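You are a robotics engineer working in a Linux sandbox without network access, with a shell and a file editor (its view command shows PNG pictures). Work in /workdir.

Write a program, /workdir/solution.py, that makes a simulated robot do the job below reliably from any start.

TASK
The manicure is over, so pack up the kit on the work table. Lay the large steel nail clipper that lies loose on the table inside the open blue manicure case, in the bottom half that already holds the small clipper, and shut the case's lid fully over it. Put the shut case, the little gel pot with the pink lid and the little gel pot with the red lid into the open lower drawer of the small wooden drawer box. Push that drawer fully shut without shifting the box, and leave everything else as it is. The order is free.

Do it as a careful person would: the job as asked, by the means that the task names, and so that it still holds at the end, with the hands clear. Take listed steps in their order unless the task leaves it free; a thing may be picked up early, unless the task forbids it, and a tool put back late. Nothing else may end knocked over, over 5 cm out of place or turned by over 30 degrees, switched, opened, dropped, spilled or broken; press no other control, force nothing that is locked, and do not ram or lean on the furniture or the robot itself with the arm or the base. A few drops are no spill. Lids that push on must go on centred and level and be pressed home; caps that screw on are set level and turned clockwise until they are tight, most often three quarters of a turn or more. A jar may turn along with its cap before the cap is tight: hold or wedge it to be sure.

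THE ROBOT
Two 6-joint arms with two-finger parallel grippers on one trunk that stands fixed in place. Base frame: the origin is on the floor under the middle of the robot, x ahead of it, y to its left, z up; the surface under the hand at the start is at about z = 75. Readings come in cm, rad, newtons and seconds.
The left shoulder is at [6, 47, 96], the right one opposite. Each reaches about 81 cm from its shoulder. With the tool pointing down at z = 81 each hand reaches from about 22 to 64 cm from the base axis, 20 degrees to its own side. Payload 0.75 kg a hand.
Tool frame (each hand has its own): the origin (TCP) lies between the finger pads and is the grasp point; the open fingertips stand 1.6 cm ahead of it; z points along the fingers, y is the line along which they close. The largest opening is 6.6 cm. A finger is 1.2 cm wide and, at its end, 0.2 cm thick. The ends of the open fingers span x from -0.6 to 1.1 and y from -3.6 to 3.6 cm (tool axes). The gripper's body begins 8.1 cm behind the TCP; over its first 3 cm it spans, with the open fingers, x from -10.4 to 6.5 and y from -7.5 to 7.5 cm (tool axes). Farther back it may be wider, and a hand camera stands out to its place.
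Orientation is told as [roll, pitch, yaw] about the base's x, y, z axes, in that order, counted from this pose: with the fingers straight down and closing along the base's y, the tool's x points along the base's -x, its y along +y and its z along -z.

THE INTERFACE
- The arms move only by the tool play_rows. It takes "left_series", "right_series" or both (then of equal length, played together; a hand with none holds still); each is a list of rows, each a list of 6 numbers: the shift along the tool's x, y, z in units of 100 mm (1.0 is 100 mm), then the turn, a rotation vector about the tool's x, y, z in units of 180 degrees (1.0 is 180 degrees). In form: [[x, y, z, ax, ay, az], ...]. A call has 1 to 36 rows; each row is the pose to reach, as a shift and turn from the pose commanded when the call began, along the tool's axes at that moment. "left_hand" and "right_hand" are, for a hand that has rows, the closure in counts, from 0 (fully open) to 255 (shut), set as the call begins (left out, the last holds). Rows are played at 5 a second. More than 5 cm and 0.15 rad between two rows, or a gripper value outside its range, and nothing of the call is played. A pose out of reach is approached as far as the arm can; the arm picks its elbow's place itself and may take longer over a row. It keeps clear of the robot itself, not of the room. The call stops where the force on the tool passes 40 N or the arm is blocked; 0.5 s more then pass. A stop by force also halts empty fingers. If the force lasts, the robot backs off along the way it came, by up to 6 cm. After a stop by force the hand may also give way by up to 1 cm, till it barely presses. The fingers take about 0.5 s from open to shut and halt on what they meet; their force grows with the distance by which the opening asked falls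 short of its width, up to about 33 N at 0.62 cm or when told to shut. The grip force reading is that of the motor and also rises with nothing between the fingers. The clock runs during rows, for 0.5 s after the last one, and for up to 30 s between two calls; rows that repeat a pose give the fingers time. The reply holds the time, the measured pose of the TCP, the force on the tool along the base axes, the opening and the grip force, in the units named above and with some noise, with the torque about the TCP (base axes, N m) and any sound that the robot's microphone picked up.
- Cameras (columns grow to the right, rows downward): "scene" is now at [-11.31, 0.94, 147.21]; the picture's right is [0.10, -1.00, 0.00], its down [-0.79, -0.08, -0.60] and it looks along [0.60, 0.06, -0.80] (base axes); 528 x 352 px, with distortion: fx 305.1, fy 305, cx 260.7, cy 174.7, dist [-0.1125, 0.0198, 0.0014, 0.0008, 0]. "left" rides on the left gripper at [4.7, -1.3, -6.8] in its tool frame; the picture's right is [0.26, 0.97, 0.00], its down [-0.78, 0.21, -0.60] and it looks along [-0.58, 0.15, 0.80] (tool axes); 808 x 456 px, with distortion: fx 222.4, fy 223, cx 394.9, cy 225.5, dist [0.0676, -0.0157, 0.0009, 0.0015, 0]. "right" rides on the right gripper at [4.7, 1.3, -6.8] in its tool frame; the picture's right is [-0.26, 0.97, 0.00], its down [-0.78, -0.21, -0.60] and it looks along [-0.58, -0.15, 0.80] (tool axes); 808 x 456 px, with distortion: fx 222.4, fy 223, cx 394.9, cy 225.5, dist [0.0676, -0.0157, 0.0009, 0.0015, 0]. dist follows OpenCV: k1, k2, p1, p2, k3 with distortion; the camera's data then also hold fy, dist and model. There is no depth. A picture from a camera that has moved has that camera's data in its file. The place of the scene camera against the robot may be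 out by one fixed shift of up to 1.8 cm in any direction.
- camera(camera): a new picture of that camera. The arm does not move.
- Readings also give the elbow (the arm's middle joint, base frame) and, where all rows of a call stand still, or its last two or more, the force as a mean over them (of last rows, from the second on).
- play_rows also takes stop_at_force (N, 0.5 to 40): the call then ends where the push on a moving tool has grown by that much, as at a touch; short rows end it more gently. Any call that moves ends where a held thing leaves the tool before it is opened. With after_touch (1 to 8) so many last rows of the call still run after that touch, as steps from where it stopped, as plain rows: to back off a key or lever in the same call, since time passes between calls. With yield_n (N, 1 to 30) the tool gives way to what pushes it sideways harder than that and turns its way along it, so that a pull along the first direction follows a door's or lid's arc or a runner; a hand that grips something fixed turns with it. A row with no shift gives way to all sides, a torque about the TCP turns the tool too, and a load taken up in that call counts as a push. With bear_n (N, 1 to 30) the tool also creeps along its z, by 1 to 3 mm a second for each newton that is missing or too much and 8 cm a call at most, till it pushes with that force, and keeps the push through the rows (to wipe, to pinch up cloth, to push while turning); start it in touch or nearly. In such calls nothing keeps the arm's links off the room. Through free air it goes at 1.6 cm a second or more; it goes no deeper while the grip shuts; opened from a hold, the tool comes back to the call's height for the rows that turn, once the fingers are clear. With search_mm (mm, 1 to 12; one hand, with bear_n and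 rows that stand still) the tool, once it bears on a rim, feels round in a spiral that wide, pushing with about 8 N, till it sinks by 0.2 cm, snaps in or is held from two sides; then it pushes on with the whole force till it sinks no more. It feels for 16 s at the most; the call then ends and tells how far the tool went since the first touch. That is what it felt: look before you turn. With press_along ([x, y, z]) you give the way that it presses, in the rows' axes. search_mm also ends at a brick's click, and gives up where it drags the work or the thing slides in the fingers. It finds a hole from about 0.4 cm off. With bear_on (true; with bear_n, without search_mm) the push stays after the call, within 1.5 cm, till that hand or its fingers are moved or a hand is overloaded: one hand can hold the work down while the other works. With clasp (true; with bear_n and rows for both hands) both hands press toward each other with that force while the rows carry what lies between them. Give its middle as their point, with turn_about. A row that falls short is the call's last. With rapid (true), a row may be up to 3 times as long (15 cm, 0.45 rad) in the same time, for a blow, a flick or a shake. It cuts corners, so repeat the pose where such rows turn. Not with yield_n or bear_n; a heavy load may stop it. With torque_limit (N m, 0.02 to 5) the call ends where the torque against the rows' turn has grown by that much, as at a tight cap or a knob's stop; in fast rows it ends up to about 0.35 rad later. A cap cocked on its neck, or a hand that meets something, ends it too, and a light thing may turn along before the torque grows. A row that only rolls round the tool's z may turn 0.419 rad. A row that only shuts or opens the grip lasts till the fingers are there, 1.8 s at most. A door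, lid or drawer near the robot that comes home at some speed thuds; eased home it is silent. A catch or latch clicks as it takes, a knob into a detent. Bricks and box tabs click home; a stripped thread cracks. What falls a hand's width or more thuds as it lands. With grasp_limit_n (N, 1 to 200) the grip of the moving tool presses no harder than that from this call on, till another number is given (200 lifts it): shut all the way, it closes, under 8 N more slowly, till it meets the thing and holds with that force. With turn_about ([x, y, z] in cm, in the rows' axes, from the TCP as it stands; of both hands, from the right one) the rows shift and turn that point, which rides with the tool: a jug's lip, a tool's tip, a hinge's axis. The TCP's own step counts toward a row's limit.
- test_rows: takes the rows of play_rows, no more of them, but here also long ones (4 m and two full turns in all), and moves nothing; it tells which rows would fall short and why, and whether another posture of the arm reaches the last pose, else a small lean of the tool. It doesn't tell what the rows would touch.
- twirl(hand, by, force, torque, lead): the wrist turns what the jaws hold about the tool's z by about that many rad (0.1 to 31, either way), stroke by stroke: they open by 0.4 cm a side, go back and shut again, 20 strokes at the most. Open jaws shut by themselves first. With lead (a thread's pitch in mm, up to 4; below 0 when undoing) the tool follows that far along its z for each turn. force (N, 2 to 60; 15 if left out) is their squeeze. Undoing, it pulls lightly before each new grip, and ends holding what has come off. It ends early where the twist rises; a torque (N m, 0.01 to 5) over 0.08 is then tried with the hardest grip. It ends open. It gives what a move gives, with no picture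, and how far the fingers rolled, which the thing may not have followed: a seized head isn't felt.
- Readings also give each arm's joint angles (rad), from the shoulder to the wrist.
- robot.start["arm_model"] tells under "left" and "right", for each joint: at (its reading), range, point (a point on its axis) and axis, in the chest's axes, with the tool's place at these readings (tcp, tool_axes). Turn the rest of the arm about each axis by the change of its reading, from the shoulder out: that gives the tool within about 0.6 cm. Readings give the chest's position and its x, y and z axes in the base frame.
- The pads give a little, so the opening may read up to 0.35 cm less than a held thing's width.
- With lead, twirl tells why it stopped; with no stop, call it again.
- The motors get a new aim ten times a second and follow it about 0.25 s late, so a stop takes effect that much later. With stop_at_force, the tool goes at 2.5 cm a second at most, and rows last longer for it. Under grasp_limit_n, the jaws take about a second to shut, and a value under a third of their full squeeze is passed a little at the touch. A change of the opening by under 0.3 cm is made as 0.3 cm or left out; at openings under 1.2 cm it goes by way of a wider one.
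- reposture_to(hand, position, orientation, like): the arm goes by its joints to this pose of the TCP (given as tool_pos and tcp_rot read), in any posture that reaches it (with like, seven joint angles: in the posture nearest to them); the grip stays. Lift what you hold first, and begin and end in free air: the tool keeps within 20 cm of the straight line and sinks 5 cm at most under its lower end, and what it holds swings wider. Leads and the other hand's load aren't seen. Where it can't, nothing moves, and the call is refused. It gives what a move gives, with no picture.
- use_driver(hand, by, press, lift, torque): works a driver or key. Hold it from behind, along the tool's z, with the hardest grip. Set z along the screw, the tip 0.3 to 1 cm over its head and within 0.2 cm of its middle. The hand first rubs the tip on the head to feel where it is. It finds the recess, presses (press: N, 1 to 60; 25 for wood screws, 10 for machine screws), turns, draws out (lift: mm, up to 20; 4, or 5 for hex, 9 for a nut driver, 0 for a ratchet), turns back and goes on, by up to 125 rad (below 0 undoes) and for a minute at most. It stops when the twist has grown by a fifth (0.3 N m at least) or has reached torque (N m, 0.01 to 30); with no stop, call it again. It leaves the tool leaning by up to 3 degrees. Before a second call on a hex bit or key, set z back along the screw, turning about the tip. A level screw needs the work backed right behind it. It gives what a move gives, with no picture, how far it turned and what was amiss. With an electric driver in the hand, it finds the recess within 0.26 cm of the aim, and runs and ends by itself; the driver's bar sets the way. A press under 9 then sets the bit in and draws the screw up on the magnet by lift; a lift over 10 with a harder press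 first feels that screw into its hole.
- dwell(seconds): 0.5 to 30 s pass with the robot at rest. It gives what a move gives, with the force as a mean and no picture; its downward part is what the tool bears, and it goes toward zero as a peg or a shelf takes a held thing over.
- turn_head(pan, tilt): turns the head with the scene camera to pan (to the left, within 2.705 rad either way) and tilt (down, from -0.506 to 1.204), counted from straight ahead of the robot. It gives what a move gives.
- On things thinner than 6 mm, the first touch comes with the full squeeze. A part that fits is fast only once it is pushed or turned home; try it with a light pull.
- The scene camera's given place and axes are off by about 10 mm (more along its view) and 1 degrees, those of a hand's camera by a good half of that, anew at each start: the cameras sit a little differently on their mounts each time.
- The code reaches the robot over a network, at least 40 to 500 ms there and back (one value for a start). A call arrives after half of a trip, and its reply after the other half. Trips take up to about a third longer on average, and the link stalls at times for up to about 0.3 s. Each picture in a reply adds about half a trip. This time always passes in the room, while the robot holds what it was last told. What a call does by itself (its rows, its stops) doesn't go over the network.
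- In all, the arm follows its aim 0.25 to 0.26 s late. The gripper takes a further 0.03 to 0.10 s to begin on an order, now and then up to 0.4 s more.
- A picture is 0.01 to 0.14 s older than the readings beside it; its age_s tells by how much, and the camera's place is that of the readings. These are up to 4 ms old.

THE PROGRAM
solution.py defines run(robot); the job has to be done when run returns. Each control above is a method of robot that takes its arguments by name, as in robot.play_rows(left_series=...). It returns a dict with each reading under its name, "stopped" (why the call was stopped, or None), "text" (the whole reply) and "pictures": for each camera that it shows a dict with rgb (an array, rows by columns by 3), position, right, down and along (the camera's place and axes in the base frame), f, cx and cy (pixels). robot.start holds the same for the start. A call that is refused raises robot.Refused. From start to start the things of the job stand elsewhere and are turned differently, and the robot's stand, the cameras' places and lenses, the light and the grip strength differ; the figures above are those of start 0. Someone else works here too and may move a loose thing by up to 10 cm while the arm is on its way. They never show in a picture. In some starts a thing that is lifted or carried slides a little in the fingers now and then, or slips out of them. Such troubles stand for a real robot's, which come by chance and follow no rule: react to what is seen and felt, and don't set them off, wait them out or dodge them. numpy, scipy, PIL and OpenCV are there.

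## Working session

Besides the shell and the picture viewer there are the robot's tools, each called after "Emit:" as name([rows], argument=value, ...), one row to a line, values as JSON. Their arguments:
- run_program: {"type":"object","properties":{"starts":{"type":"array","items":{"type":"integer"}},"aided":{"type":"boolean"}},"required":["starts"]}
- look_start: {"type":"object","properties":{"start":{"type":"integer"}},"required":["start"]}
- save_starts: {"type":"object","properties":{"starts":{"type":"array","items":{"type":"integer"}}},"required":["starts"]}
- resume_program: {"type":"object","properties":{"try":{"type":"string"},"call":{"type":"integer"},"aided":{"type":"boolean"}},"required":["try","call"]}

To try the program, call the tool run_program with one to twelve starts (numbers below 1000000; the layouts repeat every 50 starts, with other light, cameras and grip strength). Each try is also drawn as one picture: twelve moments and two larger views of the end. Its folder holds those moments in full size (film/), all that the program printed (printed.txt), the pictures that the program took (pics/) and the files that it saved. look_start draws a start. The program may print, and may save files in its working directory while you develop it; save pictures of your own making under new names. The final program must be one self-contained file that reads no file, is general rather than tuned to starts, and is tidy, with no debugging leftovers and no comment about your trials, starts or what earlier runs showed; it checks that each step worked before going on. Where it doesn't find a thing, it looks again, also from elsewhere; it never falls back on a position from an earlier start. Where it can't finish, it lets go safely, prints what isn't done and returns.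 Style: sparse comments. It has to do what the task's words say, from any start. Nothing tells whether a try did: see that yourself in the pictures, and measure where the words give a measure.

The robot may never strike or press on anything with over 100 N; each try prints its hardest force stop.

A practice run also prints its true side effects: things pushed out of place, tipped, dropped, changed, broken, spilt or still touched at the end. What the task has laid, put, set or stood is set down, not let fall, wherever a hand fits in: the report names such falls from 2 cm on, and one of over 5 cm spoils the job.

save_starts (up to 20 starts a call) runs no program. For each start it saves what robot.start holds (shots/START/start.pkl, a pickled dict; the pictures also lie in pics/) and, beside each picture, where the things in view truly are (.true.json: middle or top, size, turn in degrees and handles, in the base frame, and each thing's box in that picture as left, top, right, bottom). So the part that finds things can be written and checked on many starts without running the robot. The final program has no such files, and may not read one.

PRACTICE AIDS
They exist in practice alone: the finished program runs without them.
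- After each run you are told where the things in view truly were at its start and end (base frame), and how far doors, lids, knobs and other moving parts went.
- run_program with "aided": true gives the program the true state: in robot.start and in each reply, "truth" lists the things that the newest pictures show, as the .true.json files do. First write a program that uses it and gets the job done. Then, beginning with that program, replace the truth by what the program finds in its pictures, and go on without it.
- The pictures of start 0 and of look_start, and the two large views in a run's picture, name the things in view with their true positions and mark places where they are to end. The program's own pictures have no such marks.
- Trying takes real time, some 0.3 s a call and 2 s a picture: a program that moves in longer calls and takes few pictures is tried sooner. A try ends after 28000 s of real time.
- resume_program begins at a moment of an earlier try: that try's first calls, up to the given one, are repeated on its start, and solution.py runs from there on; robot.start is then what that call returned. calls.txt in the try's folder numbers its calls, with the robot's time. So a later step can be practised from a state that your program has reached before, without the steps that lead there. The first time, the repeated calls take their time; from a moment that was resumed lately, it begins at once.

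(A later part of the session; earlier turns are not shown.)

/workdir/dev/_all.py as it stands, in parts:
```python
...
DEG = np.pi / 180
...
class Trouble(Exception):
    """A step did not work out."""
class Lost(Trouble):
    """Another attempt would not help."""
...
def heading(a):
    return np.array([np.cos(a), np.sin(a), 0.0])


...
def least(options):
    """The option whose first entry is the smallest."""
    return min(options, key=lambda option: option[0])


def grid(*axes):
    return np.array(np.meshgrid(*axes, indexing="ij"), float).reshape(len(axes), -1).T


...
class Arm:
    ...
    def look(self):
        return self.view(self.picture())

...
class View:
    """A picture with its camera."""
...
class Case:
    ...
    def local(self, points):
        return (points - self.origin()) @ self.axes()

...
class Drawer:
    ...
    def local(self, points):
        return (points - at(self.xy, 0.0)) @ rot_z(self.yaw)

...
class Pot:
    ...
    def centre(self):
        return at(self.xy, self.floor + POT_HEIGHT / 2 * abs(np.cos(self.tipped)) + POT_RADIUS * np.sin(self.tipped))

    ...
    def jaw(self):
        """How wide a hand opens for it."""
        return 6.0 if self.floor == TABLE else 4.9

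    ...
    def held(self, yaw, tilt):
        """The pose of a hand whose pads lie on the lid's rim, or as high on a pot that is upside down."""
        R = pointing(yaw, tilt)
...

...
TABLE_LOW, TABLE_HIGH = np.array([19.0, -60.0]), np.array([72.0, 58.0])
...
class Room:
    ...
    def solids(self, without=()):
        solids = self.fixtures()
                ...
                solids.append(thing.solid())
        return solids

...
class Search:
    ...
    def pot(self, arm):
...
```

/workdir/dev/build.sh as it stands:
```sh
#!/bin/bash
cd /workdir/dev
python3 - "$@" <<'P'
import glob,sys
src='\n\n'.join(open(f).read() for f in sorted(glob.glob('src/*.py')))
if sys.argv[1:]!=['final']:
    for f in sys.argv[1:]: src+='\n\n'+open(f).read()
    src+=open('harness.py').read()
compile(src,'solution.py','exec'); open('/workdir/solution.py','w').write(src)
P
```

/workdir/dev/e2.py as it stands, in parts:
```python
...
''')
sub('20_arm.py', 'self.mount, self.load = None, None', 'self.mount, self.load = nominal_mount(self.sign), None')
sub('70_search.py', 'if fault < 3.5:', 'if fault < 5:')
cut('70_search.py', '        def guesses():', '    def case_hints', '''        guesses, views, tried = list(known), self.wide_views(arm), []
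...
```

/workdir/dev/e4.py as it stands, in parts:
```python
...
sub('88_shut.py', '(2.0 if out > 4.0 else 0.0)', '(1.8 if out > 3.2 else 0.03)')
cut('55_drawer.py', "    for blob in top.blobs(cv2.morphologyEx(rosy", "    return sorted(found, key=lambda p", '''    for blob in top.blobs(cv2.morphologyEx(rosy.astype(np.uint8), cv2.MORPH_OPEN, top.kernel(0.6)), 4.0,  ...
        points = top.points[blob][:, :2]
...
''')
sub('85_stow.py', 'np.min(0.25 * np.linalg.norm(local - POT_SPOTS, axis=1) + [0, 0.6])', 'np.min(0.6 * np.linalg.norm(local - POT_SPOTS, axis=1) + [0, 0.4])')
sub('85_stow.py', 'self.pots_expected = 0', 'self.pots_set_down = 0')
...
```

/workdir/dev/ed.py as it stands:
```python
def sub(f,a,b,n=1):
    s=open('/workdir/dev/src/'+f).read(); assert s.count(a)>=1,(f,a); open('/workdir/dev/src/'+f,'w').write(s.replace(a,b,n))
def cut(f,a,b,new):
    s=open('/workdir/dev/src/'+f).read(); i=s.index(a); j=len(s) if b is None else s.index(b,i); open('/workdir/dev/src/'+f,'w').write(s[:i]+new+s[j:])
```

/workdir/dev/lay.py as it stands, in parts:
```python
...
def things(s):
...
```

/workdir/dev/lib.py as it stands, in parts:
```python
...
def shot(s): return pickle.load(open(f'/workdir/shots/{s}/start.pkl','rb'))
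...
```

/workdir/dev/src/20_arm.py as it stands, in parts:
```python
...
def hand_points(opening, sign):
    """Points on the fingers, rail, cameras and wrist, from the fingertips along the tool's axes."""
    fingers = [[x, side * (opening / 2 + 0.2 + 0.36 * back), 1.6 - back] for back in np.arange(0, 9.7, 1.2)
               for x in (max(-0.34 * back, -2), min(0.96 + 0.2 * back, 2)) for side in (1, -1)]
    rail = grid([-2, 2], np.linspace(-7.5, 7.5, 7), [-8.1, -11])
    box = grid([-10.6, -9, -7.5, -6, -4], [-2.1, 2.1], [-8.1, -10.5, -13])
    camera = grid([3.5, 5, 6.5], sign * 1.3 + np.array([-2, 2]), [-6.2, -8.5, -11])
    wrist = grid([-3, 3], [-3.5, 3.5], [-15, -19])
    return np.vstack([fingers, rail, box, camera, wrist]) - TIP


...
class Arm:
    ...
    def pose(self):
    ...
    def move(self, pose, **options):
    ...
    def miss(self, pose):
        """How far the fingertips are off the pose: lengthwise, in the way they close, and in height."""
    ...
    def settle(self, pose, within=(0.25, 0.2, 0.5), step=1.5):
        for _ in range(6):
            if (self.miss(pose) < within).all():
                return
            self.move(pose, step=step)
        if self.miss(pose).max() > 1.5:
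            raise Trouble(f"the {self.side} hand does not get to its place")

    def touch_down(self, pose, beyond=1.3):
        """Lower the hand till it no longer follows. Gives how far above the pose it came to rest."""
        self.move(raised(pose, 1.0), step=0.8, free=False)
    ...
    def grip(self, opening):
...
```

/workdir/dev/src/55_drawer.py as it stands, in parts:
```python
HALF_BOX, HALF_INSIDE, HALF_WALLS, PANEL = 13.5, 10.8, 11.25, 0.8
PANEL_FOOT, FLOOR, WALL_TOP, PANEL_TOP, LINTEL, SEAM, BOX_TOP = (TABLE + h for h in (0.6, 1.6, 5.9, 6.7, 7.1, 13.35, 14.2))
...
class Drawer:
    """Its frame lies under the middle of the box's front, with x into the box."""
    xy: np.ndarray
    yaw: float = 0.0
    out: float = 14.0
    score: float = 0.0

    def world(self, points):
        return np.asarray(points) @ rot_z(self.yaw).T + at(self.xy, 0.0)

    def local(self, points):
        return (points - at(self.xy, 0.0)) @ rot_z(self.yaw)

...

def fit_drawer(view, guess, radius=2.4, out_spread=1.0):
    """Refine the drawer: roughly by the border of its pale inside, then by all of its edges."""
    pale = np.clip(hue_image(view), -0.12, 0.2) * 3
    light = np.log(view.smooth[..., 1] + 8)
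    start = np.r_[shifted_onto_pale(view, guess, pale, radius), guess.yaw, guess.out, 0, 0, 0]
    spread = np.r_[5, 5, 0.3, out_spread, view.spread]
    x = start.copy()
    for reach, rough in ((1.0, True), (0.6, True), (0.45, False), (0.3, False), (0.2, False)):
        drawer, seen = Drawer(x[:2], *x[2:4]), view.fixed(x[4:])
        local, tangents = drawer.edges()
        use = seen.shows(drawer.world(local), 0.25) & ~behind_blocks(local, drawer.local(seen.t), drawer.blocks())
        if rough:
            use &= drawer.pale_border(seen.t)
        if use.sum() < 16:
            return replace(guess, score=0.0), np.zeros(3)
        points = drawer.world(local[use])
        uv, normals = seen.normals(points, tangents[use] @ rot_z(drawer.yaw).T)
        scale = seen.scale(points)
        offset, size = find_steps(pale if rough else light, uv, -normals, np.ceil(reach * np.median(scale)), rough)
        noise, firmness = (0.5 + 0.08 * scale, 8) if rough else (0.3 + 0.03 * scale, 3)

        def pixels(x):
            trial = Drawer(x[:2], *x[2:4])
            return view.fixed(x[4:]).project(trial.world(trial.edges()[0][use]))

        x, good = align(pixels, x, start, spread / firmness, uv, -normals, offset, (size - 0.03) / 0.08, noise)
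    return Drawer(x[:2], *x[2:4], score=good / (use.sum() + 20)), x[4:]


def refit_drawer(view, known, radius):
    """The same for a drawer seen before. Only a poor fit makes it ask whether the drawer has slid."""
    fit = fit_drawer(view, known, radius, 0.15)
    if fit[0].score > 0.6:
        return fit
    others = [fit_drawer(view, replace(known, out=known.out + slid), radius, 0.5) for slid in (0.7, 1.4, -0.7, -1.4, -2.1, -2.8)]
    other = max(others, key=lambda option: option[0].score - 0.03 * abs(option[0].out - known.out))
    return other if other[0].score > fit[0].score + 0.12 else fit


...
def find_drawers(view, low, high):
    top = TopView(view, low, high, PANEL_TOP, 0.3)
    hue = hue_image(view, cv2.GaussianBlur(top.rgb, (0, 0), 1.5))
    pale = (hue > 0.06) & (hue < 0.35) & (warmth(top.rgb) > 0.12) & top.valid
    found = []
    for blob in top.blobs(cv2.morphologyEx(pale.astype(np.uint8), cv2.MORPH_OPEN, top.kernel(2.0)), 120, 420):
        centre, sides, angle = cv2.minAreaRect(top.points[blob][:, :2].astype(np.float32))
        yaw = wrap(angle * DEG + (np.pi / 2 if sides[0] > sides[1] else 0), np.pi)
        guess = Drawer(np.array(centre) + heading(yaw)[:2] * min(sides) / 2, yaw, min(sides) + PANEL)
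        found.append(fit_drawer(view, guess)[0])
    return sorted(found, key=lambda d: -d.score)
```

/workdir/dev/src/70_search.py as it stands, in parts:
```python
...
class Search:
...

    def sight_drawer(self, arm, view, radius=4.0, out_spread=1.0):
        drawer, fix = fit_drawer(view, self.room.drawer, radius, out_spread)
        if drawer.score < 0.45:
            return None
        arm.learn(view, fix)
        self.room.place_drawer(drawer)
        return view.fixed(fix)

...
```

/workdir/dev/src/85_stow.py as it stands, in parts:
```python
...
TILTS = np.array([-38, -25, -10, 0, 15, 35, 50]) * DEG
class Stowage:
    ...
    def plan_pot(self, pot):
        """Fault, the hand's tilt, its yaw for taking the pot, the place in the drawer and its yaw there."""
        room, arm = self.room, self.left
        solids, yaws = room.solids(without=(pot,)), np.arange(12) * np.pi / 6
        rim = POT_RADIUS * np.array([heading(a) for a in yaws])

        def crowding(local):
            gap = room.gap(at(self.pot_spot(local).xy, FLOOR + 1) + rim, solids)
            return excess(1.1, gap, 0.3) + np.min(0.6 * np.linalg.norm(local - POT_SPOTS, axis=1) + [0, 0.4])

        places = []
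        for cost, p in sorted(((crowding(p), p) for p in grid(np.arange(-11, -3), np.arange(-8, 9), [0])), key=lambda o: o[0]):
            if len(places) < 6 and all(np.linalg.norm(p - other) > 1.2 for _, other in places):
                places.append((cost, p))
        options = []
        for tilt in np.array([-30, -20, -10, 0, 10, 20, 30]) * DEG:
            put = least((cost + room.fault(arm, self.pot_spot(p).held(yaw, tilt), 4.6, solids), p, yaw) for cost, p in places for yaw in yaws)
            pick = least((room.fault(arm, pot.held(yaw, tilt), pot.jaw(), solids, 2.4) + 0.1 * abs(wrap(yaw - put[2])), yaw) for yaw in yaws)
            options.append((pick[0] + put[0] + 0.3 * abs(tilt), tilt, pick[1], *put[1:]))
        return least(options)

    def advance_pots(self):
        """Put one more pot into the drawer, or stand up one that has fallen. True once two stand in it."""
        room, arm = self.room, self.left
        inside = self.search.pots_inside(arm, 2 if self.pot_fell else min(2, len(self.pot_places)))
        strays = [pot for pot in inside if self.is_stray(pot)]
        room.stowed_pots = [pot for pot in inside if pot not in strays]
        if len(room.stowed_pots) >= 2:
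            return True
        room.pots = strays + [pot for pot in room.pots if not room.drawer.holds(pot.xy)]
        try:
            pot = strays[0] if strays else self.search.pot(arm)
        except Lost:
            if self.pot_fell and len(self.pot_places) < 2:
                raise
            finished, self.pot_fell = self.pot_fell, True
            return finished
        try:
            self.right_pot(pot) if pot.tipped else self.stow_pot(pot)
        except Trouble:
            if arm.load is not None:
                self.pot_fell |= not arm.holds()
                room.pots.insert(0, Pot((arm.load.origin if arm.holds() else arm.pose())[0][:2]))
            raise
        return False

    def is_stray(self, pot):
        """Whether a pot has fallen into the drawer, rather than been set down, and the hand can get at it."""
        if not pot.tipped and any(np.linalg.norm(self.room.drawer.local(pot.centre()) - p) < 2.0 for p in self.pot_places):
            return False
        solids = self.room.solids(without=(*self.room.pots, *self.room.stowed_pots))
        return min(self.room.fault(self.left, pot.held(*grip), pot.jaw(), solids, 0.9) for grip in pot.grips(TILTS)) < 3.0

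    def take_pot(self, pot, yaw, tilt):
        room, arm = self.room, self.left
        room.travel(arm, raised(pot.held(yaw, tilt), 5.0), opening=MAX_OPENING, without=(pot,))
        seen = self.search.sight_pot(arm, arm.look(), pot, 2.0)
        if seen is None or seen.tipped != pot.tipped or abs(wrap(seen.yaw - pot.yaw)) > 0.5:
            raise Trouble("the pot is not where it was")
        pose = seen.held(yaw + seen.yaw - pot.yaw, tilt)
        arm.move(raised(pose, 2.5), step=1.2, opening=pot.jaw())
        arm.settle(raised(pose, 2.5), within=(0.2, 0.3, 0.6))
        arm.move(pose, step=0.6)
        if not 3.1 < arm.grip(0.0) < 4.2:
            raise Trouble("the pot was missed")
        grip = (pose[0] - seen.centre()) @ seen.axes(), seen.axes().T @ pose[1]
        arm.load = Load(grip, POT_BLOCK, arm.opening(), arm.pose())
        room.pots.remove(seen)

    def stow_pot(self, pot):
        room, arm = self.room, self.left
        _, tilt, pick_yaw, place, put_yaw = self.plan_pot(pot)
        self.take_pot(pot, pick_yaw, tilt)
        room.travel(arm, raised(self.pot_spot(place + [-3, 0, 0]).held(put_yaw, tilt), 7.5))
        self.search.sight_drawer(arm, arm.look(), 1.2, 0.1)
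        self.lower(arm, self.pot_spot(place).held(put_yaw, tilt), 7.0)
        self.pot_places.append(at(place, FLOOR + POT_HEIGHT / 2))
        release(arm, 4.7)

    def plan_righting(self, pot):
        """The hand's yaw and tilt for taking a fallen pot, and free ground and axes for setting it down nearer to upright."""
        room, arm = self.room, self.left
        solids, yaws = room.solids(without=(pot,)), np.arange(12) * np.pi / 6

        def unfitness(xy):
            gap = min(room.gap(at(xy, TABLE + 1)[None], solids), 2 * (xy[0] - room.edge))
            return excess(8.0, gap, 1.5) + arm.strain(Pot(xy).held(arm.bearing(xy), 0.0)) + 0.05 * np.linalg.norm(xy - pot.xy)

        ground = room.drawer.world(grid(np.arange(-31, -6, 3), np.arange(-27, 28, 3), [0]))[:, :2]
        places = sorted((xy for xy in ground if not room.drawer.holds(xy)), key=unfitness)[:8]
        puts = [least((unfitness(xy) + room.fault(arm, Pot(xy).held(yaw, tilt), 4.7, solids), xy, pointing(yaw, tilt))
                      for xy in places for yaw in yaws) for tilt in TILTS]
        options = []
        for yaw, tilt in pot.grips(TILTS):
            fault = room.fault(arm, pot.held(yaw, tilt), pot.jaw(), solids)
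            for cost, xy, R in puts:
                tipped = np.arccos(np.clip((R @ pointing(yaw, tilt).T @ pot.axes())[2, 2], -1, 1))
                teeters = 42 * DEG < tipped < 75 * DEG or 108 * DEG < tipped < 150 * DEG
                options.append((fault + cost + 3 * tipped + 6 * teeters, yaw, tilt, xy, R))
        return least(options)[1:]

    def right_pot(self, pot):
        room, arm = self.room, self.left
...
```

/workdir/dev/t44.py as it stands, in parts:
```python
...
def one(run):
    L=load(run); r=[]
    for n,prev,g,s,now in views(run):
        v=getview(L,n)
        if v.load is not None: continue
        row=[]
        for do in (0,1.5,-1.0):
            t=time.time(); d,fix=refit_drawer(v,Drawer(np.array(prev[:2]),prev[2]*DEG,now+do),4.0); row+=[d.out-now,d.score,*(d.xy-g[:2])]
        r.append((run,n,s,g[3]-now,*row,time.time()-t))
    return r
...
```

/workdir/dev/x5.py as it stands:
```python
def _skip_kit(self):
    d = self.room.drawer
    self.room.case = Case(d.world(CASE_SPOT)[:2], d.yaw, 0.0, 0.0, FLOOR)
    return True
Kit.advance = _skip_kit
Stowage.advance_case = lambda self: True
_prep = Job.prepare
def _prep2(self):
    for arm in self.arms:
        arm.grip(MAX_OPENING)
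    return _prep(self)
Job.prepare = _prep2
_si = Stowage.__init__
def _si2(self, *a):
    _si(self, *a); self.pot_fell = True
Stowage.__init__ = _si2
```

```bash
cd /workdir/dev; cat > t45.py <<'E'
from lib import *
from lay import things
from multiprocessing import Pool
def one(s):
    st=shot(s); T=things(s); d=T['inside of the drawer box lower drawer']['top']; v=View(st['pictures']['scene'])
    f=find_drawers(v,TABLE_LOW,TABLE_HIGH)
    return [s,*(f[0].xy-[d[0]+7.2,d[1]]),f[0].yaw/DEG,f[0].out,f[0].score] if f else [s]+[np.nan]*5
if __name__=='__main__':
    A=np.array(Pool(2).map(one,range(50))); print('missing',A[np.isnan(A[:,1]),0]); print(np.nanmean(A,0),np.nanstd(A,0),np.nanmin(A,0),np.nanmax(A,0),sep='\n')
E
python3 t45.py; python3 - <<'E'
from ed import *
sub('55_drawer.py','''        guess = Drawer(np.array(centre) + heading(yaw)[:2] * min(sides) / 2, yaw, min(sides) + PANEL)
        found.append(fit_drawer(view, guess)[0])''','''        found.append(refit_drawer(view, Drawer(np.array(centre) + heading(yaw)[:2] * min(sides) / 2, yaw), 2.4)[0])''')
sub('55_drawer.py','def fit_drawer(view, guess, radius=2.4, out_spread=1.0):','def fit_drawer(view, guess, radius, out_spread):')
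sub('55_drawer.py','''"""The same for a drawer seen before. Only a poor fit makes it ask whether the drawer has slid."""''','''"""The same, asking whether the drawer has slid only where the fit is poor."""''')
sub('55_drawer.py','    out: float = 14.0','    out: float = TRAVEL')
sub('55_drawer.py','HALF_BOX, HALF_INSIDE, HALF_WALLS, PANEL = 13.5, 10.8, 11.25, 0.8','HALF_BOX, HALF_INSIDE, HALF_WALLS, PANEL, TRAVEL = 13.5, 10.8, 11.25, 0.8, 14.0')
sub('70_search.py','''    def sight_drawer(self, arm, view, radius=4.0, out_spread=1.0):
        drawer, fix = fit_drawer(view, self.room.drawer, radius, out_spread)''','''    def sight_drawer(self, arm, view, radius=4.0):
        drawer, fix = refit_drawer(view, self.room.drawer, radius)''')
sub('85_stow.py','arm.look(), 1.2, 0.1)','arm.look(), 1.2)')
E
python3 t45.py; grep -n "sight_drawer\|fit_drawer" src/*.py
```

```text
missing []
[24.5  -0.54  0.16  0.03 13.95  0.65]
[14.43  1.23  1.03  0.9   0.48  0.06]
[ 0.   -3.32 -2.63 -1.54 12.06  0.54]
[49.    2.24  1.84  3.09 14.64  0.77]
missing []
[24.5  -0.56  0.18 -0.02 14.03  0.66]
[14.43  1.19  1.01  0.87  0.03  0.06]
[ 0.   -3.23 -2.19 -1.46 13.94  0.52]
[49.    2.12  1.92  2.52 14.11  0.78]
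src/55_drawer.py:85:def fit_drawer(view, guess, radius, out_spread):
src/55_drawer.py:114:def refit_drawer(view, known, radius):
src/55_drawer.py:116:    fit = fit_drawer(view, known, radius, 0.15)
src/55_drawer.py:119:    others = [fit_drawer(view, replace(known, out=known.out + slid), radius, 0.5) for slid in (0.7, 1.4, -0.7, -1.4, -2.1, -2.8)]
src/55_drawer.py:188:        found.append(refit_drawer(view, Drawer(np.array(centre) + heading(yaw)[:2] * min(sides) / 2, yaw), 2.4)[0])
src/70_search.py:125:    def sight_drawer(self, arm, view, radius=4.0):
src/70_search.py:126:        drawer, fix = refit_drawer(view, self.room.drawer, radius)
src/70_search.py:140:            view = self.sight_drawer(arm, arm.look())
src/85_stow.py:228:        self.search.sight_drawer(arm, arm.look(), 1.2)
```

```bash
cd /workdir/dev; sed -e 's/if v.load is not None: continue/if v.load is None: continue/' -e 's/,now+do),4.0)/,now+do),1.2)/' t44.py > t44b.py; python3 t44b.py 019 020 021 023 026
python3 - <<'E'
from ed import *
sub('20_arm.py','''            self.move(pose, step=step)
        if self.miss(pose).max() > 1.5:
            raise Trouble(f"the {self.side} hand does not get to its place")
''','''            self.move(pose, step=step)
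            if self.pose()[0][2] > pose[0][2] + 1.3:
                break
        if self.miss(pose).max() > 1.3:
            raise Trouble(f"the {self.side} hand does not get to its place")
''')
sub('85_stow.py','''        strays = [pot for pot in inside if self.is_stray(pot)]
''','''        inside += [pot for pot in room.stowed_pots if pot.tipped and all(np.linalg.norm(pot.xy - p.xy) > 2.4 for p in inside)]
        strays = [pot for pot in inside if self.is_stray(pot)]
''')
cut('85_stow.py','    def is_stray','    def take_pot','''    def is_stray(self, pot):
        """Whether a pot has fallen into the drawer, rather than been set down, and the hand can get at it."""
        placed = any(np.linalg.norm(self.room.drawer.local(pot.centre()) - p) < 2.0 for p in self.pot_places)
        if not pot.tipped and (placed or not self.pot_fell):
            return False
        return bool(self.free_grips(pot, self.room.solids(without=(*self.room.pots, *self.room.stowed_pots))))

    def free_grips(self, pot, solids):
        grips = [(self.room.fault(self.left, pot.held(*grip), pot.jaw(), solids), *grip) for grip in pot.grips(TILTS)]
        return [grip for grip in grips if grip[0] < 3.0]

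''')
sub('85_stow.py','''        for yaw, tilt in pot.grips(TILTS):
            fault = room.fault(arm, pot.held(yaw, tilt), pot.jaw(), solids)
            for cost''','''        for fault, yaw, tilt in self.free_grips(pot, solids):
            for cost''')
sub('85_stow.py','''        return least(options)[1:]

    def right_pot''','''        if not options:
            raise Lost("a fallen pot lies where the fingers do not fit round it")
        return least(options)[1:]

    def right_pot''')
E
```

```text
54 logged out err rms 0.46 time 0.17
0 accepted 54 mean score 0.627 out err mean/rms 0.01 0.1 >.5: 1 >1: 0
1 accepted 52 mean score 0.598 out err mean/rms 0.91 0.72 >.5: 36 >1: 30
2 accepted 53 mean score 0.622 out err mean/rms -0.92 0.34 >.5: 50 >1: 21
026_start1 71 [0.42 2.51 0.7  0.61 2.66 0.24 1.5  0.6  3.46 0.3  0.4  0.6  2.39 0.2 ]
```

```bash
cd /workdir/dev; python3 - <<'E'
from ed import *
cut('85_stow.py','        return bool(self.free_grips','    def take_pot','''        return least(self.pot_grips(pot, self.room.solids(without=(*self.room.pots, *self.room.stowed_pots))))[0] < 3.0

    def pot_grips(self, pot, solids):
        """Faults, yaws and tilts of the grips that are easy, or else of the least hard ones."""
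        grips = [(self.room.fault(self.left, pot.held(*grip), pot.jaw(), solids), *grip) for grip in pot.grips(TILTS)]
        return [grip for grip in grips if grip[0] < max(3.0, least(grips)[0] + 0.3)]

''')
sub('85_stow.py','''        if not options:
            raise Lost("a fallen pot lies where the fingers do not fit round it")
''','')
sub('85_stow.py','''        options = []
        for fault, yaw, tilt in self.free_grips(pot, solids):
''','''        options, grips = [], self.pot_grips(pot, solids)
        if least(grips)[0] > 6:
            raise Lost("a fallen pot lies where the fingers do not fit round it")
        for fault, yaw, tilt in grips:
''')
E
./build.sh x5.py
```

```text
(no output)
```

Emit:
resume_program(try="023_start1", call=190, aided=true)

```text
start 1: the program ran to its end; ended at 471 s after 83 calls; force stops 1, the hardest at 40 N; side effects: red gel tipped; red gel was dropped, not set down; picture: runs/027_start1/film.png
truly, at the start (base frame, cm): large nail clipper middle [44.0, -33.6, 75.1], turned 159.0 degrees; manicure case middle [43.8, -10.9, 75.7], turned 32.0 degrees; blue manicure case lid middle [41.5, -7.3, 79.1], turned to 92.3 degrees (shut 0.0, open 180.0); inside of the drawer box lower drawer top [44.8, 15.0, 76.6], turned -90.0 degrees; pink gel pot middle [37.0, 37.0, 76.0], turned -90.0 degrees; red gel pot middle [27.0, 35.0, 76.0], turned -90.0 degrees; drawer box lower drawer middle [44.5, 15.0, 77.8], slid to 14.0 (shut 0.0, open 14.5); pink gel pot lid middle [37.0, 37.0, 76.9], turned -90.0 degrees; drawer box upper drawer middle [58.5, 15.0, 84.4], slid to 0.0 (shut 0.0, open 14.5); red gel pot lid middle [27.0, 35.0, 76.9], turned -90.0 degrees; blue set small nail clipper lever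 middle [42.2, -10.3, 75.8], turned to -0.0 degrees (shut 0.0, open 174.0); blue set small clipper elastic middle [41.8, -10.5, 75.7], slid to 0.24 (shut 0.0, open 0.6); blue set small nail clipper jaw middle [42.1, -10.3, 75.7], turned to -0.0 degrees (shut 0.0, open 2.0); small nail clipper middle [41.7, -10.6, 75.5], turned 32.0 degrees; blue set spare elastic middle [42.5, -11.6, 75.5], slid to -0.0 (shut 0.0, open 0.6); blue set large clipper elastic middle [43.3, -12.8, 75.6], slid to -0.0 (shut 0.0, open 0.6)
truly, at the end (base frame, cm): drawer box lower drawer middle [58.5, 15.0, 77.8], slid to 0.01 (shut 0.0, open 14.5); gel brush middle [47.3, -45.1, 75.4], turned -86.0 degrees; gold ring middle [46.0, 40.7, 75.2], turned -90.0 degrees; silver ring middle [47.1, 38.1, 75.2], turned -90.0 degrees; dial middle [56.0, -45.0, 79.8], turned to 0.0 degrees (shut 0.0, open 355.0); practice nail on a white stand middle [40.0, -63.0, 76.6], turned -90.0 degrees; lid middle [54.5, 37.5, 79.8], turned -70.0 degrees; night light switch middle [33.6, -70.0, 81.4], turned to -10.0 degrees (shut -10.0, open 10.0); kitchen timer middle [56.0, -45.0, 76.7], turned -90.0 degrees; body butter jar middle [54.5, 37.5, 77.5], turned -70.0 degrees; night light middle [33.2, -70.0, 77.3], turned -90.0 degrees; soak bowl middle [52.5, 51.5, 78.4], turned -90.0 degrees; blue gel pot lid middle [56.5, -34.9, 76.9], turned -76.0 degrees; blue gel pot middle [56.5, -34.9, 76.0], turned -76.0 degrees; practice nail on a black stand middle [40.0, -68.0, 76.6], turned -90.0 degrees; trinket dish middle [51.0, -61.5, 76.2], turned -90.0 degrees
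truly, parts that move: blue manicure case lid turns from 0 (shut) to 180 (open) degrees: 92.3 at the start, 1 to 92.3 on the way, 1 at the end; drawer box lower drawer slides from 0 (shut) to 145 (open) mm: 140 at the start, 0.1 to 140 on the way, 0.1 at the end; drawer box upper drawer slides from 0 (shut) to 145 (open) mm: 0 at the start, 0 to 0 on the way, 0 at the end; blue set small nail clipper lever turns from 0 (shut) to 174 (open) degrees: -0 at the start, -0 to -0 on the way, -0 at the end; blue set small clipper elastic slides from 0 (shut) to 6 (open) mm: 2.4 at the start, 2.4 to 2.4 on the way, 2.4 at the end; blue set small nail clipper jaw turns from 0 (shut) to 2 (open) degrees: -0 at the start, -0 to -0 on the way, -0 at the end; blue set spare elastic slides from 0 (shut) to 6 (open) mm: -0 at the start, -0 to -0 on the way, -0 at the end; blue set large clipper elastic slides from 0 (shut) to 6 (open) mm: -0 at the start, -0 to -0 on the way, -0 at the end
Trying again: the left arm was stopped: stopped in row 1 (left hand): the force on the tool passed its limit at 40 N (the readings are from after the stop); the commanded pose is now the measured one.
```

```bash
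cd /workdir/dev; python3 rep.py 027; grep -v "^      T" ../runs/027*/out.txt | cut -c1-150 | sed -n 18,75p
```

```text
027_start1 pot@12 RIGHT@18 [26:stopped in row 1 (left hand): the force on the tool passed its limit a] !!the left arm was stopped: stopped in row 1 (left hand): the force on the tool passed its limit at 40 N (the readings are from after the stop); the commanded pose is now the measured one !!the left arm was stopped: stopped in row 1 (left hand): the force on the tool passed its limit at 40 N (the readings are from after the stop); the commanded pose is now the measured one letgo@26 pot@29 pot@55 front 2.17/0.80 front 0.02/0.79 letgo@82
    low: drawer@16:0.54 drawer@16:0.44 drawer@16:0.51 drawer@16:0.52 drawer@16:0.51 drawer@16:0.34 drawer@31:0.54 drawer@31:0.52 drawer@31:0.52 drawer@61:0.51 drawer@61:0.38 drawer@61:0.49 drawer@61:0.49 drawer@61:0.51
    printed: Trying again: the left arm was stopped: stopped in row 1 (left hand): the force on the tool passed its limit at 40 N (the readings are from after the stop); the commanded pose is now the measured one.
    end: out 0.01 box shift 0.0 0.0 manicure [-7.2 -4.3] z77.1 t0 pink [-10.    4.2] z77.6 t0 red [-5.9  8.7] z77.9 t180 lid 1.0 clip-case [0]
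>> advance_pots .
13 play l 12 338.1 [43.73, 14.61, 93.78] [-3  0  4] F [-16  14  -4] op 6.57
14 camera left
  = fit_drawer (Drawer([51.03 15.18] yaw 3.8 out 13.99 s 0.79), [-0.    0.01 -0.09])
  = fit_shut_case (Case([44.6  10.43] yaw 3.9 lid 0 fl 76.6 s 0.89), [ 0.   -0.01 -0.25])
15 play l 4 340.5 [40.93, 12.59, 93.02] [-2  0  4] F [ 18 -15   1] op 6.57
16 camera left
  = fit_drawer (Drawer([50.92 15.42] yaw 3.9 out 14.06 s 0.54), [ 0.   -0.01  0.02])
  = fit_drawer (Drawer([51.16 15.38] yaw 3.9 out 14.19 s 0.56), [ 0.   -0.01  0.07])
  = fit_drawer (Drawer([52.22 15.35] yaw 3.9 out 15.27 s 0.44), [-0.   -0.01  0.08])
  = fit_drawer (Drawer([50.36 15.24] yaw 3.9 out 13.47 s 0.51), [-0.   -0.01  0.08])
  = fit_drawer (Drawer([49.87 15.32] yaw 4.3 out 12.99 s 0.52), [-0.   -0.    0.06])
  = fit_drawer (Drawer([48.94 15.13] yaw 3.9 out 12.01 s 0.51), [-0.   -0.01  0.08])
  = fit_drawer (Drawer([50.91 15.4 ] yaw 4.2 out 11.40 s 0.34), [-0.   -0.    0.06])
  = fit_shut_case (Case([44.67 10.69] yaw 3.9 lid 0 fl 76.6 s 0.89), [ 0.01 -0.01 -0.1 ])
17 play l 8 343.8 [44.51, 17.12, 93.65] [-2  1 44] F [ 12 -10  -3] op 6.57
18 camera left
  = fit_drawer (Drawer([51.43 15.05] yaw 3.8 out 14.05 s 0.63), [-0.   -0.01  0.03])
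  = fit_shut_case (Case([44.86 10.41] yaw 3.6 lid 0 fl 76.6 s 0.85), [ 0.01  0.   -0.32])
  = pots_inside L[1.83 1.73 0.3 ] (Pot([44.99 23.7 ] tip 180 yaw 0 s 0.49))
>> right_pot . Pot([44.99 23.7 ] tip 180 yaw 0 s 0.49)
  = plan_righting (3.14, -0.17, [29.08 19.57], R[  0. -15.  30.])
19 play l 36 353.4 [44.69, 23.52, 86.11] [   3   10 -175] F [14 -9 -3] op 6.57
20 play l 4 354.9 [44.6, 23.76, 83.62] [   3   11 -179] F [ 3 -3  7] op 6.57
21 camera left
  = sight_pot L[1.83 1.73 0.3 ] Pot([45.96 23.73] tip 180 yaw 0 s 0.88)
22 play l 3 356.8 [46.04, 23.71, 82.46] [   3   12 -180] F [-14   9  21] op 4.93
23 play l 1 357.7 [46.17, 23.7, 82.21] [   3   12 -180] F [ 1  2 30] op 4.96
24 play l 1 358.6 [46.18, 23.72, 82.21] [   3   12 -180] F [ 3  3 27] op 4.9
25 play l 1 359.5 [46.16, 23.72, 82.19] [  3  12 180] F [ 7  2 35] op 4.93
26 play l 1 360.7 [46.26, 23.74, 82.48] [  3  13 180] F [-3  2  2] op 4.87 stopped in row 1 (left hand): the force on the tool passed its limit at 40 
!! right_pot Stopped('the left arm was stopped: stopped in row 1 (left hand): the force on the tool passed its limit at 40 N (the readings are from af
!! advance_pots Stopped('the left arm was stopped: stopped in row 1 (left hand): the force on the tool passed its limit at 40 N (the readings are from
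>> let_go .
27 play l 4 362.2 [46.26, 23.69, 82.49] [  3  13 180] F [ 1 -2  3] op 6.08
28 play l 3 363.5 [46.15, 23.39, 84.59] [   4   12 -179] F [-1  2 -9] op 6.08
29 play l 6 365.4 [46.18, 23.6, 91.08] [   3   13 -180] F [-1  0 -9] op 6.08
>> advance_pots .
30 play l 34 373.0 [43.33, 14.15, 93.58] [-2  0  4] F [ 18 -15   2] op 6.57
31 camera left
  = fit_drawer (Drawer([52.31 15.3 ] yaw 4.2 out 14.04 s 0.54), [-0.   -0.    0.01])
  = fit_drawer (Drawer([53.06 15.35] yaw 4.2 out 14.78 s 0.52), [-0. -0.  0.])
  = fit_drawer (Drawer([53.78 15.39] yaw 4.2 out 15.53 s 0.52), [-0. -0. -0.])
  = fit_drawer (Drawer([51.3  15.16] yaw 4.2 out 12.99 s 0.67), [-0.   -0.    0.02])
  = fit_drawer (Drawer([51.25 15.17] yaw 4.2 out 12.96 s 0.67), [-0. -0.  0.])
  = fit_drawer (Drawer([50.39 15.12] yaw 4.2 out 12.10 s 0.62), [-0.   -0.    0.01])
  = fit_drawer (Drawer([49.59 15.07] yaw 4.2 out 11.32 s 0.59), [-0.   -0.    0.02])
  = fit_shut_case (Case([44.78 10.32] yaw 3.8 lid 0 fl 76.6 s 0.46), [ 0.    0.01 -0.15])
32 play l 3 375.5 [40.69, 11.9, 93.83] [-3  1  4] F [ 16 -14   1] op 6.57
33 camera left
  = fit_drawer (Drawer([51.12 15.38] yaw 3.8 out 13.06 s 0.65), [ 0.   -0.   -0.07])
  = fit_shut_case (Case([44.65 10.81] yaw 3.8 lid 0 fl 76.6 s 0.74), [ 0.01  0.04 -0.69])
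34 play l 8 378.5 [44.42, 16.71, 93.21] [-1  2 44] F [-16  12  -4] op 6.57
35 camera left
  = fit_drawer (Drawer([51.43 15.08] yaw 3.8 out 12.99 s 0.63), [0.   0.01 0.13])
  = fit_shut_case (Case([44.97 10.26] yaw 4.6 lid 0 fl 76.6 s 0.32), [ 0.    0.   -0.18])
  = pots_inside L[1.83 1.8  0.36] (Pot([46.28 23.6 ] tip 180 yaw 0 s 0.42))
36 play l 18 384.4 [38.72, 37.99, 87.5] [ -3  -2 -14] F [14 -3 -2] op 6.57
```

```bash
cd /workdir/dev; python3 t16.py > t16_before.txt; python3 - <<'E'
from ed import *
sub('20_arm.py','''    rail = grid([-2, 2]''','''    between = grid([0.5], np.linspace(-opening / 2, opening / 2, 13), [1.6])
    rail = grid([-2, 2]''')
sub('20_arm.py','np.vstack([fingers, rail,','np.vstack([fingers, between, rail,')
sub('20_arm.py','"""Points on the fingers, rail,','"""Points on and between the fingers and on the rail,')
E
python3 t16.py > t16_after.txt; diff <(sed 's/ [0-9]*s$//' t16_before.txt) <(sed 's/ [0-9]*s$//' t16_after.txt); tail -5 t16_after.txt; sed -n 1,12p src/20_arm.py
```

```text
45 look 0.0 0.3 awk 2.4 | stow 0.9 direct 5.8 over 1.0 [ 36 -10] 112 t0 | 0.0 pot 0.4 t-20 240>210 | 0.0 pot 1.4 t10 210>180 3s
46 look 0.0 0.0 awk 0.0 | stow 0.4 direct 9.0 over 1.3 [ 32 -12] 112 t0 | 0.3 pot 1.4 t-20 0>210 | 0.0 pot 0.5 t10 210>180 3s
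47 look 0.3 0.0 awk 2.5 drag [-8  0] f0.0 l0 t0 awk 0.7 | stow 0.5 direct 9.0 over 1.0 [30  0] 90 t0 | 0.0 pot 0.5 t10 180>180 | 0.0 pot 0.8 t-20 240>210 4s
48 look 0.1 0.0 awk 0.0 | stow 0.4 direct 9.0 over 0.8 [30  0] 90 t0 | 0.0 pot 0.5 t-20 300>210 | 0.0 pot 0.5 t10 210>180 2s
49 look 0.2 0.0 awk 1.8 | stow 0.5 direct 9.0 over 1.3 [30  0] 90 t10 | 0.0 pot 0.5 t10 180>180 | 0.0 pot 0.8 t-20 240>210 1s
@lru_cache(64)
def hand_points(opening, sign):
    """Points on and between the fingers and on the rail, cameras and wrist, from the fingertips along the tool's axes."""
    fingers = [[x, side * (opening / 2 + 0.2 + 0.36 * back), 1.6 - back] for back in np.arange(0, 9.7, 1.2)
               for x in (max(-0.34 * back, -2), min(0.96 + 0.2 * back, 2)) for side in (1, -1)]
    between = grid([0.5], np.linspace(-opening / 2, opening / 2, 13), [1.6])
    rail = grid([-2, 2], np.linspace(-7.5, 7.5, 7), [-8.1, -11])
    box = grid([-10.6, -9, -7.5, -6, -4], [-2.1, 2.1], [-8.1, -10.5, -13])
    camera = grid([3.5, 5, 6.5], sign * 1.3 + np.array([-2, 2]), [-6.2, -8.5, -11])
    wrist = grid([-3, 3], [-3.5, 3.5], [-15, -19])
    return np.vstack([fingers, between, rail, box, camera, wrist]) - TIP
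```

```bash
cd /workdir/dev; ./build.sh
```

```text
(no output)
```

Emit:
run_program(starts=[103,109,113,115,120,122,124,125,131,132,134,141], aided=true)

```text
start 103: the program ran to its end; ended at 327 s after 199 calls; force stops 0; side effects: none; picture: runs/028_start103/film.png
truly, at the start (base frame, cm): large nail clipper middle [33.3, -29.8, 75.1], turned 129.0 degrees; manicure case middle [45.6, -18.0, 75.7], turned 50.0 degrees; blue manicure case lid middle [42.4, -15.3, 79.1], turned to 92.3 degrees (shut 0.0, open 180.0); inside of the drawer box lower drawer top [49.8, 10.0, 76.6], turned -90.0 degrees; pink gel pot middle [42.0, 32.0, 76.0], turned -90.0 degrees; red gel pot middle [32.0, 30.0, 76.0], turned -90.0 degrees; drawer box lower drawer middle [49.5, 10.0, 77.8], slid to 14.0 (shut 0.0, open 14.5); blue set spare elastic middle [44.6, -19.1, 75.5], slid to -0.0 (shut 0.0, open 0.6); blue set large clipper elastic middle [45.7, -20.0, 75.6], slid to -0.0 (shut 0.0, open 0.6); blue case clasp button middle [48.0, -20.1, 76.2], slid to -0.0 (shut 0.0, open 0.2); blue set large nail clipper lever middle [32.9, -29.3, 75.4], turned to -0.0 degrees (shut 0.0, open 174.0); blue set large nail clipper jaw middle [33.0, -29.4, 75.3], turned to -0.0 degrees (shut 0.0, open 2.0); red gel pot lid middle [32.0, 30.0, 76.9], turned -90.0 degrees; pink gel pot lid middle [42.0, 32.0, 76.9], turned -90.0 degrees; drawer box upper drawer middle [63.5, 10.0, 84.4], slid to 0.0 (shut 0.0, open 14.5); silver ring middle [52.1, 33.1, 75.2], turned -90.0 degrees
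truly, at the end (base frame, cm): drawer box lower drawer middle [63.5, 10.0, 77.8], slid to 0.0 (shut 0.0, open 14.5); gold ring middle [51.0, 35.7, 75.2], turned -90.0 degrees; gel brush middle [52.3, -50.1, 75.4], turned -86.0 degrees; silver ring middle [52.1, 33.1, 75.2], turned -90.0 degrees; soak bowl middle [57.5, 46.5, 78.4], turned -90.0 degrees; lid middle [59.5, 32.5, 79.8], turned -70.0 degrees; dial middle [61.0, -50.0, 79.8], turned to 0.0 degrees (shut 0.0, open 355.0); practice nail on a white stand middle [45.0, -68.0, 76.6], turned -90.0 degrees; night light switch middle [38.5, -75.0, 81.4], turned to -10.0 degrees (shut -10.0, open 10.0); body butter jar middle [59.5, 32.5, 77.5], turned -70.0 degrees; blue gel pot lid middle [61.5, -39.9, 76.9], turned -76.0 degrees; kitchen timer middle [61.0, -50.0, 76.7], turned -90.0 degrees; blue gel pot middle [61.5, -39.9, 76.0], turned -76.0 degrees; night light middle [38.2, -75.0, 77.3], turned -90.0 degrees; practice nail on a black stand middle [45.0, -73.0, 76.6], turned -90.0 degrees; trinket dish middle [56.0, -66.5, 76.2], turned -90.0 degrees
truly, parts that move: blue manicure case lid turns from 0 (shut) to 180 (open) degrees: 92.3 at the start, -0 to 93.6 on the way, 1 at the end; drawer box lower drawer slides from 0 (shut) to 145 (open) mm: 140 at the start, -0 to 140 on the way, 0 at the end; blue set spare elastic slides from 0 (shut) to 6 (open) mm: -0 at the start, -0 to -0 on the way, -0 at the end; blue set large clipper elastic slides from 0 (shut) to 6 (open) mm: -0 at the start, -0 to 2.1 on the way, 2 at the end; blue case clasp button slides from 0 (shut) to 2 (open) mm: -0 at the start, -0 to -0 on the way, -0 at the end; blue set large nail clipper lever turns from 0 (shut) to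 174 (open) degrees: -0 at the start, -0 to -0 on the way, -0 at the end; blue set large nail clipper jaw turns from 0 (shut) to 2 (open) degrees: -0 at the start, -0 to -0 on the way, -0 at the end; drawer box upper drawer slides from 0 (shut) to 145 (open) mm: 0 at the start, 0 to 0 on the way, 0 at the end
Trying again: the left arm was stopped: stopped in row 6 (left hand): the held thing left the tool; the commanded pose is now the measured one.

start 109: the program ran to its end; ended at 292 s after 167 calls; force stops 0; side effects: none; picture: runs/028_start109/film.png
truly, at the start (base frame, cm): large nail clipper middle [28.6, -27.9, 75.1], turned -142.0 degrees; manicure case middle [40.8, -23.7, 75.7], turned -2.0 degrees; blue manicure case lid middle [40.9, -19.6, 79.1], turned to 92.3 degrees (shut 0.0, open 180.0); inside of the drawer box lower drawer top [39.8, 15.0, 76.6], turned -90.0 degrees; pink gel pot middle [32.0, 37.0, 76.0], turned -90.0 degrees; red gel pot middle [22.0, 35.0, 76.0], turned -90.0 degrees; drawer box lower drawer middle [39.5, 15.0, 77.8], slid to 14.0 (shut 0.0, open 14.5); blue set small nail clipper lever middle [39.8, -22.4, 75.8], turned to -0.0 degrees (shut 0.0, open 174.0); blue set small clipper elastic middle [39.4, -22.4, 75.7], slid to 0.24 (shut 0.0, open 0.6); blue set small nail clipper jaw middle [39.7, -22.4, 75.7], turned to -0.0 degrees (shut 0.0, open 2.0); small nail clipper middle [39.2, -22.4, 75.5], turned -2.0 degrees; blue set spare elastic middle [39.3, -23.7, 75.5], slid to -0.0 (shut 0.0, open 0.6); blue set large clipper elastic middle [39.3, -25.1, 75.6], slid to -0.0 (shut 0.0, open 0.6); blue case clasp button middle [40.7, -26.9, 76.2], slid to -0.0 (shut 0.0, open 0.2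); drawer box upper drawer middle [53.5, 15.0, 84.4], slid to 0.0 (shut 0.0, open 14.5); blue set large nail clipper lever middle [28.1, -28.3, 75.4], turned to -0.0 degrees (shut 0.0, open 174.0)
truly, at the end (base frame, cm): drawer box lower drawer middle [53.5, 15.0, 77.8], slid to 0.0 (shut 0.0, open 14.5); gold ring middle [41.0, 40.7, 75.2], turned -90.0 degrees; gel brush middle [42.3, -45.1, 75.4], turned -86.0 degrees; silver ring middle [42.1, 38.1, 75.2], turned -90.0 degrees; lid middle [49.5, 37.5, 79.8], turned -70.0 degrees; dial middle [51.0, -45.0, 79.8], turned to 0.0 degrees (shut 0.0, open 355.0); body butter jar middle [49.5, 37.5, 77.5], turned -70.0 degrees; kitchen timer middle [51.0, -45.0, 76.7], turned -90.0 degrees; soak bowl middle [47.5, 51.5, 78.4], turned -90.0 degrees; blue gel pot lid middle [51.5, -34.9, 76.9], turned -76.0 degrees; practice nail on a white stand middle [35.0, -63.0, 76.6], turned -90.0 degrees; blue gel pot middle [51.5, -34.9, 76.0], turned -76.0 degrees; night light switch middle [28.6, -70.0, 81.4], turned to -10.0 degrees (shut -10.0, open 10.0); brush pot middle [54.5, -53.5, 79.9], turned -90.0 degrees; trinket dish middle [46.0, -61.5, 76.2], turned -90.0 degrees; kettle switch middle [58.8, -41.8, 78.8], turned to 0.0 degrees (shut 0.0, open 14.0)
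truly, parts that move: blue manicure case lid turns from 0 (shut) to 180 (open) degrees: 92.3 at the start, 0.6 to 95.3 on the way, 1 at the end; drawer box lower drawer slides from 0 (shut) to 145 (open) mm: 140 at the start, 0 to 140 on the way, 0 at the end; blue set small nail clipper lever turns from 0 (shut) to 174 (open) degrees: -0 at the start, -0 to -0 on the way, -0 at the end; blue set small clipper elastic slides from 0 (shut) to 6 (open) mm: 2.4 at the start, 2.4 to 2.4 on the way, 2.4 at the end; blue set small nail clipper jaw turns from 0 (shut) to 2 (open) degrees: -0 at the start, -0 to -0 on the way, -0 at the end; blue set spare elastic slides from 0 (shut) to 6 (open) mm: -0 at the start, -0 to -0 on the way, -0 at the end; blue set large clipper elastic slides from 0 (shut) to 6 (open) mm: -0 at the start, -0 to 2.1 on the way, 1.6 at the end; blue case clasp button slides from 0 (shut) to 2 (open) mm: -0 at the start, -0 to -0 on the way, -0 at the end

start 113: the program ran to its end; ended at 296 s after 168 calls; force stops 0; side effects: none; picture: runs/028_start113/film.png
truly, at the start (base frame, cm): large nail clipper middle [44.1, -25.9, 75.1], turned -23.0 degrees; manicure case middle [35.4, -26.0, 75.7], turned -101.0 degrees; blue manicure case lid middle [39.5, -26.8, 79.1], turned to 92.3 degrees (shut 0.0, open 180.0); inside of the drawer box lower drawer top [39.8, 10.0, 76.6], turned -90.0 degrees; pink gel pot middle [32.0, 32.0, 76.0], turned -90.0 degrees; red gel pot middle [22.0, 30.0, 76.0], turned -90.0 degrees; drawer box lower drawer middle [39.5, 10.0, 77.8], slid to 14.0 (shut 0.0, open 14.5); blue set pusher elastic middle [39.5, -26.6, 81.0], slid to -0.0 (shut 0.0, open 0.6); blue set ear pick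 elastic middle [39.4, -26.6, 79.9], slid to -0.0 (shut 0.0, open 0.6); blue set tweezers elastic middle [39.3, -26.6, 78.8], slid to -0.0 (shut 0.0, open 0.6); blue case clasp button middle [32.3, -25.4, 76.2], slid to -0.0 (shut 0.0, open 0.2); blue set file elastic middle [39.2, -26.5, 77.5], slid to -0.0 (shut 0.0, open 0.6); blue set large clipper elastic middle [34.3, -24.3, 75.6], slid to -0.0 (shut 0.0, open 0.6); blue set spare elastic middle [35.7, -24.6, 75.5], slid to -0.0 (shut 0.0, open 0.6); blue set small clipper elastic middle [37.0, -24.8, 75.7], slid to 0.24 (shut 0.0, open 0.6); blue set small nail clipper lever middle [36.9, -25.3, 75.8], turned to -0.0 degrees (shut 0.0, open 174.0)
truly, at the end (base frame, cm): drawer box lower drawer middle [53.5, 10.0, 77.8], slid to 0.0 (shut 0.0, open 14.5); gold ring middle [41.0, 35.7, 75.2], turned -90.0 degrees; silver ring middle [42.1, 33.1, 75.2], turned -90.0 degrees; gel brush middle [42.3, -50.0, 75.4], turned -86.0 degrees; lid middle [49.5, 32.5, 79.8], turned -70.0 degrees; soak bowl middle [47.5, 46.5, 78.4], turned -90.0 degrees; dial middle [51.0, -50.0, 79.8], turned to 0.0 degrees (shut 0.0, open 355.0); body butter jar middle [49.5, 32.5, 77.5], turned -70.0 degrees; blue gel pot lid middle [51.5, -39.9, 76.9], turned -76.0 degrees; kitchen timer middle [51.0, -50.0, 76.7], turned -90.0 degrees; blue gel pot middle [51.5, -39.9, 76.0], turned -76.0 degrees; practice nail on a white stand middle [35.0, -68.0, 76.6], turned -90.0 degrees; kettle switch middle [58.8, -46.7, 78.8], turned to 0.0 degrees (shut 0.0, open 14.0); brush pot middle [54.5, -58.5, 79.9], turned -90.0 degrees; bath thermometer middle [56.5, 39.5, 75.6], turned -90.0 degrees; trinket dish middle [46.0, -66.5, 76.2],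 turned -90.0 degrees
truly, parts that move: blue manicure case lid turns from 0 (shut) to 180 (open) degrees: 92.3 at the start, -0 to 95.5 on the way, 1 at the end; drawer box lower drawer slides from 0 (shut) to 145 (open) mm: 140 at the start, -0 to 140 on the way, 0 at the end; blue set pusher elastic slides from 0 (shut) to 6 (open) mm: -0 at the start, -0 to -0 on the way, -0 at the end; blue set ear pick elastic slides from 0 (shut) to 6 (open) mm: -0 at the start, -0 to -0 on the way, -0 at the end; blue set tweezers elastic slides from 0 (shut) to 6 (open) mm: -0 at the start, -0 to -0 on the way, -0 at the end; blue case clasp button slides from 0 (shut) to 2 (open) mm: -0 at the start, -0 to -0 on the way, -0 at the end; blue set file elastic slides from 0 (shut) to 6 (open) mm: -0 at the start, -0 to -0 on the way, -0 at the end; blue set large clipper elastic slides from 0 (shut) to 6 (open) mm: -0 at the start, -0 to 2.1 on the way, 2 at the end

start 115: the program ran to its end; ended at 332 s after 171 calls; force stops 0; side effects: none; picture: runs/028_start115/film.png
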